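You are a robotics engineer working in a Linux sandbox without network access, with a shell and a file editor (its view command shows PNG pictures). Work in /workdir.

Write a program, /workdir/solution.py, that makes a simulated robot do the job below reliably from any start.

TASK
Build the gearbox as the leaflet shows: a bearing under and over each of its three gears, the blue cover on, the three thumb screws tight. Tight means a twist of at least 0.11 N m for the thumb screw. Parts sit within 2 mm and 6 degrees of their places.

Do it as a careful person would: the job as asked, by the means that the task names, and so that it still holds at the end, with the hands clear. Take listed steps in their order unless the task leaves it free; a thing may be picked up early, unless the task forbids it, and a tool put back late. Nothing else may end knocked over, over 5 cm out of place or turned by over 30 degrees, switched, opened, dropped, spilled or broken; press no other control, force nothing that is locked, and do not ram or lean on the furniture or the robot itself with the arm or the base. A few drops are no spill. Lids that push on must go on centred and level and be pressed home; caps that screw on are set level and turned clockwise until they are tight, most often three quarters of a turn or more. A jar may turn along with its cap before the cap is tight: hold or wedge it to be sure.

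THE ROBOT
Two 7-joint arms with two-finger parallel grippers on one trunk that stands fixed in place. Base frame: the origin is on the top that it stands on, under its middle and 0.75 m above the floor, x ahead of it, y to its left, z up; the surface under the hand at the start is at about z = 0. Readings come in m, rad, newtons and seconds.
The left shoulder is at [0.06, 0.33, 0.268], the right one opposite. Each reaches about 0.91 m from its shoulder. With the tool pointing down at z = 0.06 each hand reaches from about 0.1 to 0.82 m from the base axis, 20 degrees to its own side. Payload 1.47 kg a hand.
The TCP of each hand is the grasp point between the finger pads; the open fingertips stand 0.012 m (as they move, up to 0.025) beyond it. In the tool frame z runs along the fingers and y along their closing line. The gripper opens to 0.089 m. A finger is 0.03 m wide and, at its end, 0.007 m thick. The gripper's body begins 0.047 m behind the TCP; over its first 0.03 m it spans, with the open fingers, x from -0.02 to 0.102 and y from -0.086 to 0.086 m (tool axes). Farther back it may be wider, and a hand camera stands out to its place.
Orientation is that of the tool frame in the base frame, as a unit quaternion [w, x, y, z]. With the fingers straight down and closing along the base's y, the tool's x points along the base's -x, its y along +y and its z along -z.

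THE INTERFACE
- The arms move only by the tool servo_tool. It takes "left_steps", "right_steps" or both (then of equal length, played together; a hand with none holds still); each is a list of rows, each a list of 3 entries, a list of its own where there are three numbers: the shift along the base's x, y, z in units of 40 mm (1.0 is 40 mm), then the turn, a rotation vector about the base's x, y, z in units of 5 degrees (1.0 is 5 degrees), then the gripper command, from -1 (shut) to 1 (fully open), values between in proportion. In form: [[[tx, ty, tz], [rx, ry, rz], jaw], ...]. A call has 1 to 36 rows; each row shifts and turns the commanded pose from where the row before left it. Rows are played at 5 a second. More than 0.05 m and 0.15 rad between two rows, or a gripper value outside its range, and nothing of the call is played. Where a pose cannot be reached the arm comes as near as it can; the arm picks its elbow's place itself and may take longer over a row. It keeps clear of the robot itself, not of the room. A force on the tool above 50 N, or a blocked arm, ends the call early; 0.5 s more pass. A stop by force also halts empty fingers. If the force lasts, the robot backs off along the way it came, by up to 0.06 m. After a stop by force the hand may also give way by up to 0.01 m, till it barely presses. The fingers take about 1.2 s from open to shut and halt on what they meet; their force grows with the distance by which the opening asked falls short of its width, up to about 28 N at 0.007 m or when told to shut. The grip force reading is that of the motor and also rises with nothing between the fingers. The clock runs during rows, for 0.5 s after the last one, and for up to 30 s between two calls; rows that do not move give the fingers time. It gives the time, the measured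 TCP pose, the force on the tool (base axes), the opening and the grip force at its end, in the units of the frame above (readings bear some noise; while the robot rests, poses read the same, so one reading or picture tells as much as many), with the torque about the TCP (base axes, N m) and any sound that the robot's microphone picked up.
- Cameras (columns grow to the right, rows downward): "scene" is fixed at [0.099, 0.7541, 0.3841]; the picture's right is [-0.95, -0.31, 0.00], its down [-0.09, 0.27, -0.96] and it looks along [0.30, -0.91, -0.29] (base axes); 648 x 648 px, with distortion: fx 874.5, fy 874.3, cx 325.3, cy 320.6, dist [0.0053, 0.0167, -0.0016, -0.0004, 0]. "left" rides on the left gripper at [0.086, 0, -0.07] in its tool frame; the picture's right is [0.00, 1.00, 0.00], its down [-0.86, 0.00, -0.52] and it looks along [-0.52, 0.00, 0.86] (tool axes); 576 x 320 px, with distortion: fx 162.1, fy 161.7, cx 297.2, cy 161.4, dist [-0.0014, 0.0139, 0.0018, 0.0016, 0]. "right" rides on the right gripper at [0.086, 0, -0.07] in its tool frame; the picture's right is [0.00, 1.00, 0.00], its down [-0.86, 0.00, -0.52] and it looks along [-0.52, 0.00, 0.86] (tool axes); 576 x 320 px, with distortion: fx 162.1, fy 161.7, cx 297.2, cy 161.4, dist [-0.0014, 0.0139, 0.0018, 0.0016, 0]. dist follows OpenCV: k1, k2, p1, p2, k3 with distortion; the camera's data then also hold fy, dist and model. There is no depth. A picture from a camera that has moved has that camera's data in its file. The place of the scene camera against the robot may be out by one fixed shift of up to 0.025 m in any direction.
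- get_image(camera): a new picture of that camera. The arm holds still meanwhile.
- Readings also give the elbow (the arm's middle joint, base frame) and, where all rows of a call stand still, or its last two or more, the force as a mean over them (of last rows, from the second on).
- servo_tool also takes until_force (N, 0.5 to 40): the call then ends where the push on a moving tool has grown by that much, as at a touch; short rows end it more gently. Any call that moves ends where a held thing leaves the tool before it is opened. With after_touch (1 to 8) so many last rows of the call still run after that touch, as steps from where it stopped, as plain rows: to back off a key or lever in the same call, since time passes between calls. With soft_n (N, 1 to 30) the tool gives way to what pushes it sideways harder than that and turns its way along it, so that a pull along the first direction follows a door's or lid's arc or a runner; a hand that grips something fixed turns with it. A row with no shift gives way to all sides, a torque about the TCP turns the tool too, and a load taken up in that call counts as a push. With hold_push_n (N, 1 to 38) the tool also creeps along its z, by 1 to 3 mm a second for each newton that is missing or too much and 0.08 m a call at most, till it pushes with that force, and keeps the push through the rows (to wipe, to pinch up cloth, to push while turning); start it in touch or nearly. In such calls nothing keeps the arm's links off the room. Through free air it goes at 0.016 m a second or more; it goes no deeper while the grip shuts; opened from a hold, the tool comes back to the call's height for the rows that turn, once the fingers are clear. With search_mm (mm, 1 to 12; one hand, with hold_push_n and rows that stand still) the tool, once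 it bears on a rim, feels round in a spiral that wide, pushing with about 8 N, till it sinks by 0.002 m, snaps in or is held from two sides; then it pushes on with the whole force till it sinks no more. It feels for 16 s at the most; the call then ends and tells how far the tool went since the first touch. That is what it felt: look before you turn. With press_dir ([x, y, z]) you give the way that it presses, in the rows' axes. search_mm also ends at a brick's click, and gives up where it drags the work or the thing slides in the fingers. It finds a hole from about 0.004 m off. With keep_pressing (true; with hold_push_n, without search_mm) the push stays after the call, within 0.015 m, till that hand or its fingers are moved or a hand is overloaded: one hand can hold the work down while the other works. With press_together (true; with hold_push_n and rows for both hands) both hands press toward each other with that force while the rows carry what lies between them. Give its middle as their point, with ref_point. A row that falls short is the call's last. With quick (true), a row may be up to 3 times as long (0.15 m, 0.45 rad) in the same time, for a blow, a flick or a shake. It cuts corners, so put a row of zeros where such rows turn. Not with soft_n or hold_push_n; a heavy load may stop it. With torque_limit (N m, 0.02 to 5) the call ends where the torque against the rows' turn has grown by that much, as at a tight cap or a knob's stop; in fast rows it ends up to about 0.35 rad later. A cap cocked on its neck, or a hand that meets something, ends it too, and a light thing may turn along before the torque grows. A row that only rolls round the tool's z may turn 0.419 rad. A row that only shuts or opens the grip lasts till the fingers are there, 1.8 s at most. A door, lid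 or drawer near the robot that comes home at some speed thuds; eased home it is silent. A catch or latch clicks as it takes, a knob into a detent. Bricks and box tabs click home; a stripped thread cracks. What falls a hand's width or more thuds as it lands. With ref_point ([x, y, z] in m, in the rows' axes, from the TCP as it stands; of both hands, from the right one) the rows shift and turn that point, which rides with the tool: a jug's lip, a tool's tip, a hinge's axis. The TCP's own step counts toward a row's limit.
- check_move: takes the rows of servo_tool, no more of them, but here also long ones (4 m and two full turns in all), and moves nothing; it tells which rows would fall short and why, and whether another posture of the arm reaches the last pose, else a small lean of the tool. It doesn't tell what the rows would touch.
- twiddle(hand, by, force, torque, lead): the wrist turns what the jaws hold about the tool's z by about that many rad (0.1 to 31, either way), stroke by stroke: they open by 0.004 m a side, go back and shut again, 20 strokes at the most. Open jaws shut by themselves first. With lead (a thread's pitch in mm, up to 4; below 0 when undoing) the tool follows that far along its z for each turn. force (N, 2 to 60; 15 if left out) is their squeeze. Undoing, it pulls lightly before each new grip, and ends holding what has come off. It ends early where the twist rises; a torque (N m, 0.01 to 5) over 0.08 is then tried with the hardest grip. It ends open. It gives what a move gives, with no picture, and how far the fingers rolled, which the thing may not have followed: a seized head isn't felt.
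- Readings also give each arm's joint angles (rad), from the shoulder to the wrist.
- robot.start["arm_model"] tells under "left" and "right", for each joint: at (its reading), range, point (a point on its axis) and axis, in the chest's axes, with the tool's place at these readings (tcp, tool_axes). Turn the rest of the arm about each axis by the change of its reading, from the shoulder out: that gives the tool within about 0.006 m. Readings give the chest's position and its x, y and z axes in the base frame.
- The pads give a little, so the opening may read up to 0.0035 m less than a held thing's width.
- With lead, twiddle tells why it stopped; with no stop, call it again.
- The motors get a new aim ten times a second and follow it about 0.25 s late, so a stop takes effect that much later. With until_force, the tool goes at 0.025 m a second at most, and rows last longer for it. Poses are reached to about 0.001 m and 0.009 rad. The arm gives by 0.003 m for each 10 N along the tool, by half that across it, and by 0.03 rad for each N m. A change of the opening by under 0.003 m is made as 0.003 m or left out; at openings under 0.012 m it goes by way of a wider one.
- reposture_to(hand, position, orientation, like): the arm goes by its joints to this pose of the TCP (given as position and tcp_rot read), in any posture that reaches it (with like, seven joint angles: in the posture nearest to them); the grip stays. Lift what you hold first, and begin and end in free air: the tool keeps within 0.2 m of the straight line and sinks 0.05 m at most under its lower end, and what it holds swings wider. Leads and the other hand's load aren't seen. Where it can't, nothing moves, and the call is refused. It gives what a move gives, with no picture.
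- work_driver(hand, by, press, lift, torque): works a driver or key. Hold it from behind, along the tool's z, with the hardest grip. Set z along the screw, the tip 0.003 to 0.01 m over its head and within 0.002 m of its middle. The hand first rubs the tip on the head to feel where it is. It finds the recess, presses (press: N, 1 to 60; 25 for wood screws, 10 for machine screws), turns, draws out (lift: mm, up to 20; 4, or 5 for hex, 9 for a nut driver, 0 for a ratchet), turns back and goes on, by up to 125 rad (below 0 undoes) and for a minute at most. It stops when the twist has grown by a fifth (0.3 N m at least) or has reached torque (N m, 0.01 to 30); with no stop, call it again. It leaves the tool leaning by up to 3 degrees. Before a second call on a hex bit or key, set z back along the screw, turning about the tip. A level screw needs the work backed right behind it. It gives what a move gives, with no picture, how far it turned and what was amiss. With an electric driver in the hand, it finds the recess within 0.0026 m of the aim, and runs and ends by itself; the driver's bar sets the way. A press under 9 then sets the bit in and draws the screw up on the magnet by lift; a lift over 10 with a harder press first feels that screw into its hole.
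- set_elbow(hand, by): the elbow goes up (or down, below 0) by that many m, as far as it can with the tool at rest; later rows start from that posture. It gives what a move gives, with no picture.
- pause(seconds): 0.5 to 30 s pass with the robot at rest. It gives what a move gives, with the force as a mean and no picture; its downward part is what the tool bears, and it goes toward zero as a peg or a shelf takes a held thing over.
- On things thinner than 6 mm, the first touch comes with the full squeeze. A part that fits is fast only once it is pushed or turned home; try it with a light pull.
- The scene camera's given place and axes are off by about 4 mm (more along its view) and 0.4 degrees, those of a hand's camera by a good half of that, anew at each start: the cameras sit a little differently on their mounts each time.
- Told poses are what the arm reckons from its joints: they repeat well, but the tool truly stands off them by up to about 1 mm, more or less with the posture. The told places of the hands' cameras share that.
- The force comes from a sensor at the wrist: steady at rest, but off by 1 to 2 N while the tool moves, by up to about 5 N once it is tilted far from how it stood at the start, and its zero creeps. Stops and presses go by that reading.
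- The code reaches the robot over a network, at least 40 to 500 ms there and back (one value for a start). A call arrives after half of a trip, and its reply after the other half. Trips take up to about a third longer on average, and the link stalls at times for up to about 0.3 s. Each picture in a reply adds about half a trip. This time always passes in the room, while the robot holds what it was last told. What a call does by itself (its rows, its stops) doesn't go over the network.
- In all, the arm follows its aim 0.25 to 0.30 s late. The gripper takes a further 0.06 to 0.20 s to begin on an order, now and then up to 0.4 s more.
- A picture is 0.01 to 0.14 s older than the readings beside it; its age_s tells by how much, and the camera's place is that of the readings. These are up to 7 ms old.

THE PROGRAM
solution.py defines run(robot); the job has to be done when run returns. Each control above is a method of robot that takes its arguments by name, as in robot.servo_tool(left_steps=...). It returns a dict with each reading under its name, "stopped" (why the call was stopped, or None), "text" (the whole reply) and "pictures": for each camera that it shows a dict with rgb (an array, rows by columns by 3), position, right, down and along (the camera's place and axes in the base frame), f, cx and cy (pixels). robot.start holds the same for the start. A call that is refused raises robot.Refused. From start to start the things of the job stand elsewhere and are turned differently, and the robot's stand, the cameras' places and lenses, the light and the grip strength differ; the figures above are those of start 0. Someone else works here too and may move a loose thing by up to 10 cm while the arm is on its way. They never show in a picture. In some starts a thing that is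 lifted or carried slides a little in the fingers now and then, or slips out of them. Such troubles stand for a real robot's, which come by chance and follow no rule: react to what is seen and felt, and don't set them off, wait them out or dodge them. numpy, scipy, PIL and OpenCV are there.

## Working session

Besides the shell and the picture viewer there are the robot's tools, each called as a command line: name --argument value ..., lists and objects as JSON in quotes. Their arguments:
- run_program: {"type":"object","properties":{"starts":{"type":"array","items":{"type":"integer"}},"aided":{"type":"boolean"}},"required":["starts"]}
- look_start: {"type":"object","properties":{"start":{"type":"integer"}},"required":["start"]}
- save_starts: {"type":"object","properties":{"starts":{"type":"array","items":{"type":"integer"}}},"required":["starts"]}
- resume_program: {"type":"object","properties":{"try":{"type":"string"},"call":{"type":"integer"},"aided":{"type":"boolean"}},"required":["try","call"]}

Start 0 reads:
time: 0.0
left_position: [0.3513, 0.1726, 0.3367]
left_tcp_rot: [0.0, 0.0, 1.0, 0.0]
left_force: [0.0, 0.0, 0.0]
left_torque: [0.0, 0.0, 0.0]
left_gripper_width: 0.0887
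left_grip_force: 0.0
left_joint angles: [1.079, -0.564, -0.429, 2.192, -0.225, 1.475, -2.41]
left_elbow: [0.024, 0.443, 0.5409]
right_position: [0.4199, -0.1942, 0.3012]
right_tcp_rot: [0.001, 0.0, 1.0, 0.0]
right_force: [0.0, 0.0, 0.0]
right_torque: [0.0, 0.0, 0.0]
right_gripper_width: 0.0887
right_grip_force: 0.0
right_joint angles: [1.428, -0.539, -0.85, 2.136, -0.403, 1.395, -2.412]
right_elbow: [0.0822, -0.4552, 0.5369]
chest position: [0.0, 0.0, 0.2681]
chest axes: [[1.0, 0.0004, 0.0], [-0.0004, 1.0, 0.0], [0.0, 0.0, 1.0]]
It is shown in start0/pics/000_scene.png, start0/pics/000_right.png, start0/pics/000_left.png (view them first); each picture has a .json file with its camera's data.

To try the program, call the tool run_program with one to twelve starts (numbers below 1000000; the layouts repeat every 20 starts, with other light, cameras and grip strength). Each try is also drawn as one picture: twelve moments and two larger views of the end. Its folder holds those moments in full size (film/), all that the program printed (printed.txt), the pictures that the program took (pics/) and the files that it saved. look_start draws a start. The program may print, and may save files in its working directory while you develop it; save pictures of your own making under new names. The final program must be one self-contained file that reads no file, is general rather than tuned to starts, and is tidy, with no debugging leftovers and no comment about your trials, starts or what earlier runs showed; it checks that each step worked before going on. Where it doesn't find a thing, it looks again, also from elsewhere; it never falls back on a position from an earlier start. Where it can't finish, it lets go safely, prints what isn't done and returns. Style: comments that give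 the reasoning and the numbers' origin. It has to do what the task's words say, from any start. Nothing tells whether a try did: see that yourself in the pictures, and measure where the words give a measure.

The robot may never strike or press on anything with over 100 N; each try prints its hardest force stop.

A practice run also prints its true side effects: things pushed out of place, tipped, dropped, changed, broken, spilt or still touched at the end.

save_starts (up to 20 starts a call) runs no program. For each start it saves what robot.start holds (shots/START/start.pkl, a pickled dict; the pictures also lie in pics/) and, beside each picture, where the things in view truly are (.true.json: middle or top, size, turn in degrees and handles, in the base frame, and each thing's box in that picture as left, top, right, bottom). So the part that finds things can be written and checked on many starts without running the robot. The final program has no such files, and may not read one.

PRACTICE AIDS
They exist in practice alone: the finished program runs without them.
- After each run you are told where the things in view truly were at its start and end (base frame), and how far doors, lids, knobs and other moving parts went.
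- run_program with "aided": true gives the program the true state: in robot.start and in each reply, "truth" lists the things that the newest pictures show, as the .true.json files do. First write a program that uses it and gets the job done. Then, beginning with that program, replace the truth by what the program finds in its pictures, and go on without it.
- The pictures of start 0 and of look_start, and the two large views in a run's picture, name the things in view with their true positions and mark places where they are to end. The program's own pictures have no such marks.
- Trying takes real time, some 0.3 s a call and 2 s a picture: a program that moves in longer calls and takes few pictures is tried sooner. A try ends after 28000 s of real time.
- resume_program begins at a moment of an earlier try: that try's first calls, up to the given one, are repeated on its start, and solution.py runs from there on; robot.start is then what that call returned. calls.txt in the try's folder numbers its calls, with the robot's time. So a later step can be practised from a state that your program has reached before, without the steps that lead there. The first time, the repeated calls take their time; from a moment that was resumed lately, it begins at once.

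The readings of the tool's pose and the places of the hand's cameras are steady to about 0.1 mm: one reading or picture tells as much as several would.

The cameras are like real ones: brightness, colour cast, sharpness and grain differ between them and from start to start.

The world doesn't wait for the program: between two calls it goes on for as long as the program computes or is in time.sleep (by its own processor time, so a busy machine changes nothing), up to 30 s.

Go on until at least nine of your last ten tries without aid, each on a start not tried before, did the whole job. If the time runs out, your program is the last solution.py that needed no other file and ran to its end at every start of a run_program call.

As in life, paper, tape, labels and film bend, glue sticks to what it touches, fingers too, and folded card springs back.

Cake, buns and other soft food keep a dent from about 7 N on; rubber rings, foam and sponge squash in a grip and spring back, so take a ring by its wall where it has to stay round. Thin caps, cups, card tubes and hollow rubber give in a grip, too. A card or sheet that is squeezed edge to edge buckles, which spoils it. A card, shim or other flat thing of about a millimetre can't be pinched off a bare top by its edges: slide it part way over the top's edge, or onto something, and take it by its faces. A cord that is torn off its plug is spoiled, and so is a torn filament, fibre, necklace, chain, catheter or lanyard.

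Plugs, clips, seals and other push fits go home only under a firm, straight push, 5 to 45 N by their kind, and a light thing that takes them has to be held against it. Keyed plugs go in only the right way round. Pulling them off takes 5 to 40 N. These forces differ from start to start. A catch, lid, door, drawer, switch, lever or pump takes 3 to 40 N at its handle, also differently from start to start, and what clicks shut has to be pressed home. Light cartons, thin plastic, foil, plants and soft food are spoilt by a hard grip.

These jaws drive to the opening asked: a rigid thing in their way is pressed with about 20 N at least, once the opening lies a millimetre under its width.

```bash
cd /workdir; ls -laR . | head -50; cat start0/pics/*.json; nproc; free -g; python3 -c "import cv2, scipy, numpy; print(cv2.__version__, scipy.__version__, numpy.__version__)"
```

```text
.:
total 16
drwxr-xr-x  4 agent agent 4096 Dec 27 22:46 .
drwxr-xr-x 22 root  root  4096 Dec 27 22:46 ..
drwxr-xr-x  2 agent agent 4096 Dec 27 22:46 pics
drwxr-xr-x  3 agent agent 4096 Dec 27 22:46 start0

./pics:
total 8
drwxr-xr-x 2 agent agent 4096 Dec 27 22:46 .
drwxr-xr-x 4 agent agent 4096 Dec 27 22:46 ..

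./start0:
total 12
drwxr-xr-x 3 agent agent 4096 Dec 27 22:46 .
drwxr-xr-x 4 agent agent 4096 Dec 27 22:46 ..
drwxr-xr-x 2 agent agent 4096 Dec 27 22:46 pics

./start0/pics:
total 1236
drwxr-xr-x 2 agent agent   4096 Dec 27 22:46 .
drwxr-xr-x 3 agent agent   4096 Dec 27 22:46 ..
-rw-r--r-- 1 agent agent    273 Jan  1  1970 000_left.json
-rw-r--r-- 1 agent agent 294294 Jan  1  1970 000_left.png
-rw-r--r-- 1 agent agent    273 Jan  1  1970 000_right.json
-rw-r--r-- 1 agent agent 269185 Jan  1  1970 000_right.png
-rw-r--r-- 1 agent agent    277 Jan  1  1970 000_scene.json
-rw-r--r-- 1 agent agent 679694 Jan  1  1970 000_scene.png
{"position": [0.2653, 0.1715, 0.406], "right": [-0.0003, 1.0, 0.0014], "down": [0.8564, -0.0005, 0.5162], "along": [0.5162, 0.0012, -0.8564], "f": 162.1, "cx": 297.2, "cy": 161.4, "fy": 161.7, "dist": [-0.0014, 0.0139, 0.0018, 0.0016, 0], "model": "radial", "age_s": 0.118}{"position": [0.3338, -0.1942, 0.371], "right": [0.0005, 1.0, 0.0007], "down": [0.8557, -0.0008, 0.5175], "along": [0.5175, 0.0004, -0.8557], "f": 162.1, "cx": 297.2, "cy": 161.4, "fy": 161.7, "dist": [-0.0014, 0.0139, 0.0018, 0.0016, 0], "model": "radial", "age_s": 0.117}{"position": [0.099, 0.7541, 0.3841], "right": [-0.9507, -0.3102, 0.0], "down": [-0.0892, 0.2734, -0.9578], "along": [0.2971, -0.9105, -0.2876], "f": 874.5, "cx": 325.3, "cy": 320.6, "fy": 874.3, "dist": [0.0053, 0.0167, -0.0016, -0.0004, 0], "model": "radial", "age_s": 0.104}2
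               total        used        free      shared  buff/cache   available
Mem:               3           0           3           0           0           3
Swap:              0           0           0
4.12.0 1.16.1 2.3.5
```

View /workdir/start0/pics/000_scene.png

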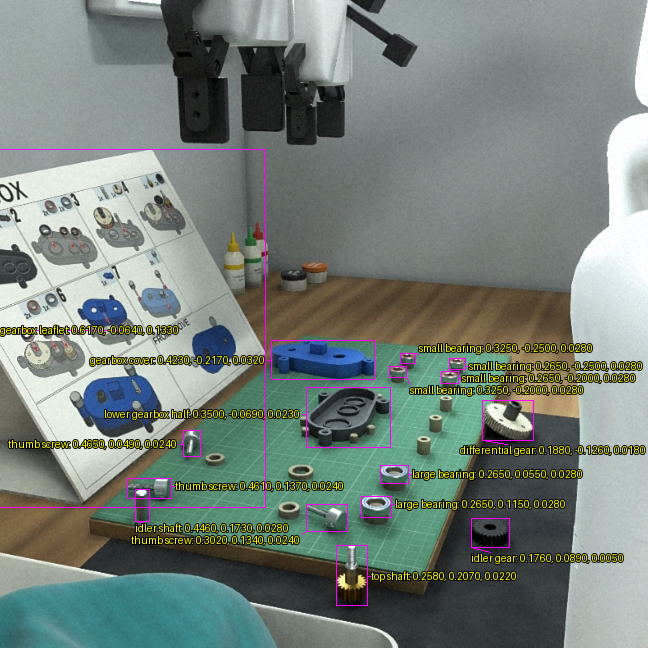

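View /workdir/start0/pics/000_right.png

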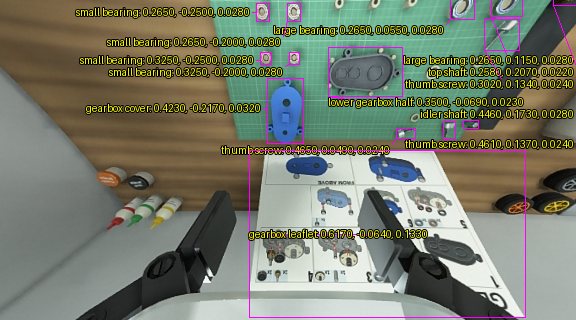

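View /workdir/start0/pics/000_left.png

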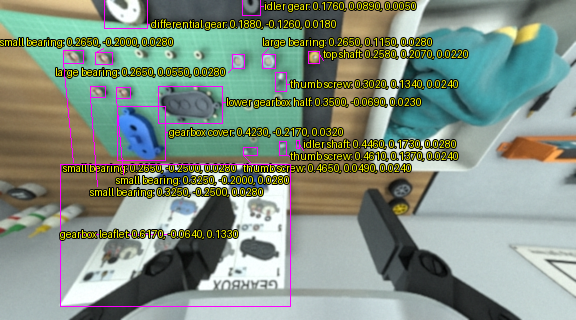

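save_starts --starts '[0,1,2,3,4,5,6,7,8,9,10,11,12,13,14,15,16,17,18,19]'

```text
shots/0: start.pkl, pics/000_scene.true.json, pics/000_right.true.json, pics/000_left.true.json
shots/1: start.pkl, pics/000_scene.true.json, pics/000_right.true.json, pics/000_left.true.json
shots/2: start.pkl, pics/000_scene.true.json, pics/000_right.true.json, pics/000_left.true.json
shots/3: start.pkl, pics/000_scene.true.json, pics/000_right.true.json, pics/000_left.true.json
shots/4: start.pkl, pics/000_scene.true.json, pics/000_right.true.json, pics/000_left.true.json
shots/5: start.pkl, pics/000_scene.true.json, pics/000_right.true.json, pics/000_left.true.json
shots/6: start.pkl, pics/000_scene.true.json, pics/000_right.true.json, pics/000_left.true.json
shots/7: start.pkl, pics/000_scene.true.json, pics/000_right.true.json, pics/000_left.true.json
shots/8: start.pkl, pics/000_scene.true.json, pics/000_right.true.json, pics/000_left.true.json
shots/9: start.pkl, pics/000_scene.true.json, pics/000_right.true.json, pics/000_left.true.json
shots/10: start.pkl, pics/000_scene.true.json, pics/000_right.true.json, pics/000_left.true.json
shots/11: start.pkl, pics/000_scene.true.json, pics/000_right.true.json, pics/000_left.true.json
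shots/12: start.pkl, pics/000_scene.true.json, pics/000_right.true.json, pics/000_left.true.json
shots/13: start.pkl, pics/000_scene.true.json, pics/000_right.true.json, pics/000_left.true.json
shots/14: start.pkl, pics/000_scene.true.json, pics/000_right.true.json, pics/000_left.true.json
shots/15: start.pkl, pics/000_scene.true.json, pics/000_right.true.json, pics/000_left.true.json
shots/16: start.pkl, pics/000_scene.true.json, pics/000_right.true.json, pics/000_left.true.json
shots/17: start.pkl, pics/000_scene.true.json, pics/000_right.true.json, pics/000_left.true.json
shots/18: start.pkl, pics/000_scene.true.json, pics/000_right.true.json, pics/000_left.true.json
shots/19: start.pkl, pics/000_scene.true.json, pics/000_right.true.json, pics/000_left.true.json
```

look_start --start 1

```text
time: 0.0
left_position: [0.4052, 0.5223, 0.3187]
left_tcp_rot: [0.0, 0.0, 1.0, 0.0]
left_force: [0.0, 0.0, 0.0]
left_torque: [0.0, 0.0, 0.0]
left_gripper_width: 0.0887
left_grip_force: 0.2
left_joint angles: [-0.52, -0.284, 0.01, 2.073, 0.003, 1.354, 2.63]
left_elbow: [0.0329, 0.3141, 0.564]
right_position: [0.3843, 0.0753, 0.3519]
right_tcp_rot: [0.0, 0.0, 1.0, 0.0]
right_force: [0.0, 0.0, 0.0]
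right_torque: [0.0, 0.0, 0.0]
right_gripper_width: 0.0887
right_grip_force: 0.1
right_joint angles: [0.833, 0.148, 0.072, 1.506, -0.01, 1.487, -2.238]
right_elbow: [0.121, -0.2571, 0.5501]
chest position: [-0.0001, 0.0001, 0.2682]
chest axes: [[1.0, 0.0, 0.0], [0.0, 1.0, 0.0], [0.0, 0.0, 1.0]]
pictures: runs/002_start1/pics/000_scene.png, runs/002_start1/pics/000_right.png, runs/002_start1/pics/000_left.png
```

```bash
cd /workdir; ls shots/0 shots/0/pics; cat shots/0/pics/000_scene.true.json; python3 -c "
import pickle
s=pickle.load(open('shots/0/start.pkl','rb'))
for k,v in s.items():
    if k=='pictures':
        for c,p in v.items(): print(c,{a:(b if a!='rgb' else b.shape) for a,b in p.items()})
    else: print(k,v)
"
```

```text
shots/0:
pics
start.pkl

shots/0/pics:
000_left.json
000_left.png
000_left.true.json
000_right.json
000_right.png
000_right.true.json
000_scene.json
000_scene.png
000_scene.true.json
{"time_s": 0.0, "things": [{"name": "large bearing", "centre": [0.265, 0.055, 0.028], "size": [0.024, 0.024, 0.007], "yaw": -90.0, "tilt": 0, "foot_top_z": [0.024, 0.031], "box": [380, 465, 408, 483]}, {"name": "large bearing", "centre": [0.265, 0.115, 0.028], "size": [0.024, 0.024, 0.007], "yaw": -90.0, "tilt": 0, "foot_top_z": [0.024, 0.031], "box": [361, 496, 391, 517]}, {"name": "small bearing", "centre": [0.265, -0.2, 0.028], "size": [0.019, 0.019, 0.007], "yaw": -90.0, "tilt": 0, "foot_top_z": [0.024, 0.031], "box": [441, 371, 458, 383]}, {"name": "small bearing", "centre": [0.265, -0.25, 0.028], "size": [0.019, 0.019, 0.007], "yaw": -90.0, "tilt": 0, "foot_top_z": [0.024, 0.031], "box": [449, 358, 465, 369]}, {"name": "small bearing", "centre": [0.325, -0.2, 0.028], "size": [0.019, 0.019, 0.007], "yaw": -90.0, "tilt": 0, "foot_top_z": [0.024, 0.031], "box":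 [389, 366, 406, 377]}, {"name": "small bearing", "centre": [0.325, -0.25, 0.028], "size": [0.019, 0.019, 0.007], "yaw": -90.0, "tilt": 0, "foot_top_z": [0.024, 0.031], "box": [400, 353, 415, 363]}, {"name": "differential gear", "centre": [0.188, -0.126, 0.018], "size": [0.049, 0.049, 0.033], "yaw": 156.0, "tilt": 21, "foot_top_z": [-0.009, 0.046], "box": [482, 400, 533, 440]}, {"name": "idler shaft", "centre": [0.446, 0.173, 0.028], "size": [0.01, 0.01, 0.024], "yaw": 145.0, "tilt": 0, "foot_top_z": [0.016, 0.04], "box": [135, 489, 149, 521]}, {"name": "idler gear", "centre": [0.176, 0.089, 0.005], "size": [0.027, 0.027, 0.01], "yaw": -77.0, "tilt": 0, "foot_top_z": [0.0, 0.01], "box": [471, 518, 509, 547]}, {"name": "top shaft", "centre": [0.258, 0.207, 0.022], "size": [0.019, 0.019, 0.044], "yaw": -151.0, "tilt": 0, "foot_top_z": [0.0, 0.044], "box": [336, 545, 367, 605]}, {"name": "gearbox cover", "centre": [0.423, -0.217, 0.032], "size": [0.132, 0.079, 0.032], "yaw": -5.0, "tilt": 0, "foot_top_z": [0.016, 0.048], "box": [271, 340, 374, 379]}, {"name": "thumb screw", "centre": [0.302, 0.134, 0.024], "size": [0.016, 0.016, 0.036], "yaw": -113.0, "tilt": 90, "foot_top_z": [0.014, 0.034], "box": [306, 504, 347, 531]}, {"name": "thumb screw", "centre": [0.461, 0.137, 0.024], "size": [0.016, 0.016, 0.036], "yaw": -77.0, "tilt": 90, "foot_top_z": [0.014, 0.033], "box": [127, 478, 171, 498]}, {"name": "thumb screw", "centre": [0.465, 0.049, 0.024], "size": [0.016, 0.016, 0.036], "yaw": 23.0, "tilt": 90, "foot_top_z": [0.014, 0.034], "box": [183, 430, 200, 456]}, {"name": "lower gearbox half", "centre": [0.35, -0.069, 0.023], "size": [0.132, 0.079, 0.013], "yaw": -90.0, "tilt": 0, "foot_top_z": [0.016, 0.029], "box": [306, 387, 390, 447]}, {"name": "gearbox leaflet", "centre":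 [0.617, -0.064, 0.133], "size": [0.42, 0.193, 0.265], "yaw": -90.0, "tilt": 0, "foot_top_z": [0.0, 0.265], "box": [-7, 149, 265, 507]}]}stopped None
text time: 0.0
left_position: [0.3513, 0.1726, 0.3367]
left_tcp_rot: [0.0, 0.0, 1.0, 0.0]
left_force: [0.0, 0.0, 0.0]
left_torque: [0.0, 0.0, 0.0]
left_gripper_width: 0.0887
left_grip_force: 0.0
left_joint angles: [1.079, -0.564, -0.429, 2.192, -0.225, 1.475, -2.41]
left_elbow: [0.024, 0.443, 0.5409]
right_position: [0.4199, -0.1942, 0.3012]
right_tcp_rot: [0.001, 0.0, 1.0, 0.0]
right_force: [0.0, 0.0, 0.0]
right_torque: [0.0, 0.0, 0.0]
right_gripper_width: 0.0887
right_grip_force: 0.0
right_joint angles: [1.428, -0.539, -0.85, 2.136, -0.403, 1.395, -2.412]
right_elbow: [0.0822, -0.4552, 0.5369]
chest position: [0.0, 0.0, 0.2681]
chest axes: [[1.0, 0.0004, 0.0], [-0.0004, 1.0, 0.0], [0.0, 0.0, 1.0]]
time 0.0
left_position [0.3513, 0.1726, 0.3367]
left_tcp_rot [0.0, 0.0, 1.0, 0.0]
left_force [0.0, 0.0, 0.0]
left_torque [0.0, 0.0, 0.0]
left_gripper_width 0.0887
left_grip_force 0.0
left_joint angles [1.079, -0.564, -0.429, 2.192, -0.225, 1.475, -2.41]
left_elbow [0.024, 0.443, 0.5409]
right_position [0.4199, -0.1942, 0.3012]
right_tcp_rot [0.001, 0.0, 1.0, 0.0]
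right_force [0.0, 0.0, 0.0]
right_torque [0.0, 0.0, 0.0]
right_gripper_width 0.0887
right_grip_force 0.0
right_joint angles [1.428, -0.539, -0.85, 2.136, -0.403, 1.395, -2.412]
right_elbow [0.0822, -0.4552, 0.5369]
chest position [0.0, 0.0, 0.2681]
chest axes [[1.0, 0.0004, 0.0], [-0.0004, 1.0, 0.0], [0.0, 0.0, 1.0]]
scene {'position': array([0.099 , 0.7541, 0.3841]), 'right': array([-0.9507, -0.3102,  0.    ]), 'down': array([-0.0892,  0.2734, -0.9578]), 'along': array([ 0.2971, -0.9105, -0.2876]), 'f': 874.5, 'cx': 325.3, 'cy': 320.6, 'fy': 874.3, 'dist': array([ 0.0053,  0.0167, -0.0016, -0.0004,  0.    ]), 'model': 'radial', 'age_s': 0.104, 'rgb': (648, 648, 3)}
right {'position': array([ 0.3338, -0.1942,  0.371 ]), 'right': array([5.e-04, 1.e+00, 7.e-04]), 'down': array([ 8.557e-01, -8.000e-04,  5.175e-01]), 'along': array([ 5.175e-01,  4.000e-04, -8.557e-01]), 'f': 162.1, 'cx': 297.2, 'cy': 161.4, 'fy': 161.7, 'dist': array([-0.0014,  0.0139,  0.0018,  0.0016,  0.    ]), 'model': 'radial', 'age_s': 0.117, 'rgb': (320, 576, 3)}
left {'position': array([0.2653, 0.1715, 0.406 ]), 'right': array([-3.0e-04,  1.0e+00,  1.4e-03]), 'down': array([ 8.564e-01, -5.000e-04,  5.162e-01]), 'along': array([ 0.5162,  0.0012, -0.8564]), 'f': 162.1, 'cx': 297.2, 'cy': 161.4, 'fy': 161.7, 'dist': array([-0.0014,  0.0139,  0.0018,  0.0016,  0.    ]), 'model': 'radial', 'age_s': 0.118, 'rgb': (320, 576, 3)}
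arm_model {'left': {'at': [1.07861, -0.56426, -0.42953, 2.19178, -0.22567, 1.4748, -2.40978], 'range': [[-3.05433, 3.05433], [-2.02458, 2.05949], [-3.05433, 3.05433], [-0.05236, 3.15905], [-3.05433, 3.05433], [-1.65806, 3.10669], [-3.05433, 3.05433]], 'point': [[0.06, 0.33, 0.0], [0.06, 0.33, 0.0], [-0.014, 0.4681, 0.2476], [0.0243, 0.4429, 0.2731], [0.295, 0.2232, 0.3154], [0.295, 0.2232, 0.3154], [0.3515, 0.1725, 0.2183]], 'axis': [[0.0, 0.0, -1.0], [0.8813, 0.4725, 0.0], [0.2527, -0.4713, -0.845], [0.635, 0.7397, -0.2227], [-0.7408, 0.6648, 0.0962], [0.6679, 0.7442, 0.0001], [0.0002, -0.0003, 1.0]], 'slides': [False, False, False, False, False, False, False], 'tcp': [0.3515, 0.1725, 0.0685], 'tool_axes': [[-1.0, -0.0004, 0.0002], [-0.0004, 1.0, 0.0003], [-0.0002, 0.0003, -1.0]]}, 'right': {'at': [1.42785, -0.53878, -0.84928, 2.13663, -0.40317, 1.39539, -2.41222], 'range': [[-3.05433, 3.05433], [-2.02458, 2.05949], [-3.05433, 3.05433], [-0.05236, 3.15905], [-3.05433, 3.05433], [-1.65806, 3.10669], [-3.05433, 3.05433]], 'point': [[0.06, -0.33, 0.0], [0.06, -0.33, 0.0], [0.0386, -0.4788, 0.2515], [0.0818, -0.4549, 0.2693], [0.3629, -0.2447, 0.2799], [0.3629, -0.2447, 0.2799], [0.4197, -0.1942, 0.1829]], 'axis': [[0.0, 0.0, 1.0], [-0.9898, 0.1424, 0.0], [-0.0731, -0.5078, 0.8584], [-0.5619, 0.732, 0.3852], [0.7347, 0.6557, -0.1742], [-0.666, 0.746, -0.0012], [0.0011, -0.0007, -1.0]], 'slides': [False, False, False, False, False, False, False], 'tcp': [0.4199, -0.1943, 0.0331], 'tool_axes': [[-1.0, 0.0006, -0.0011], [0.0006, 1.0, -0.0007], [0.0011, -0.0007, -1.0]]}}
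```

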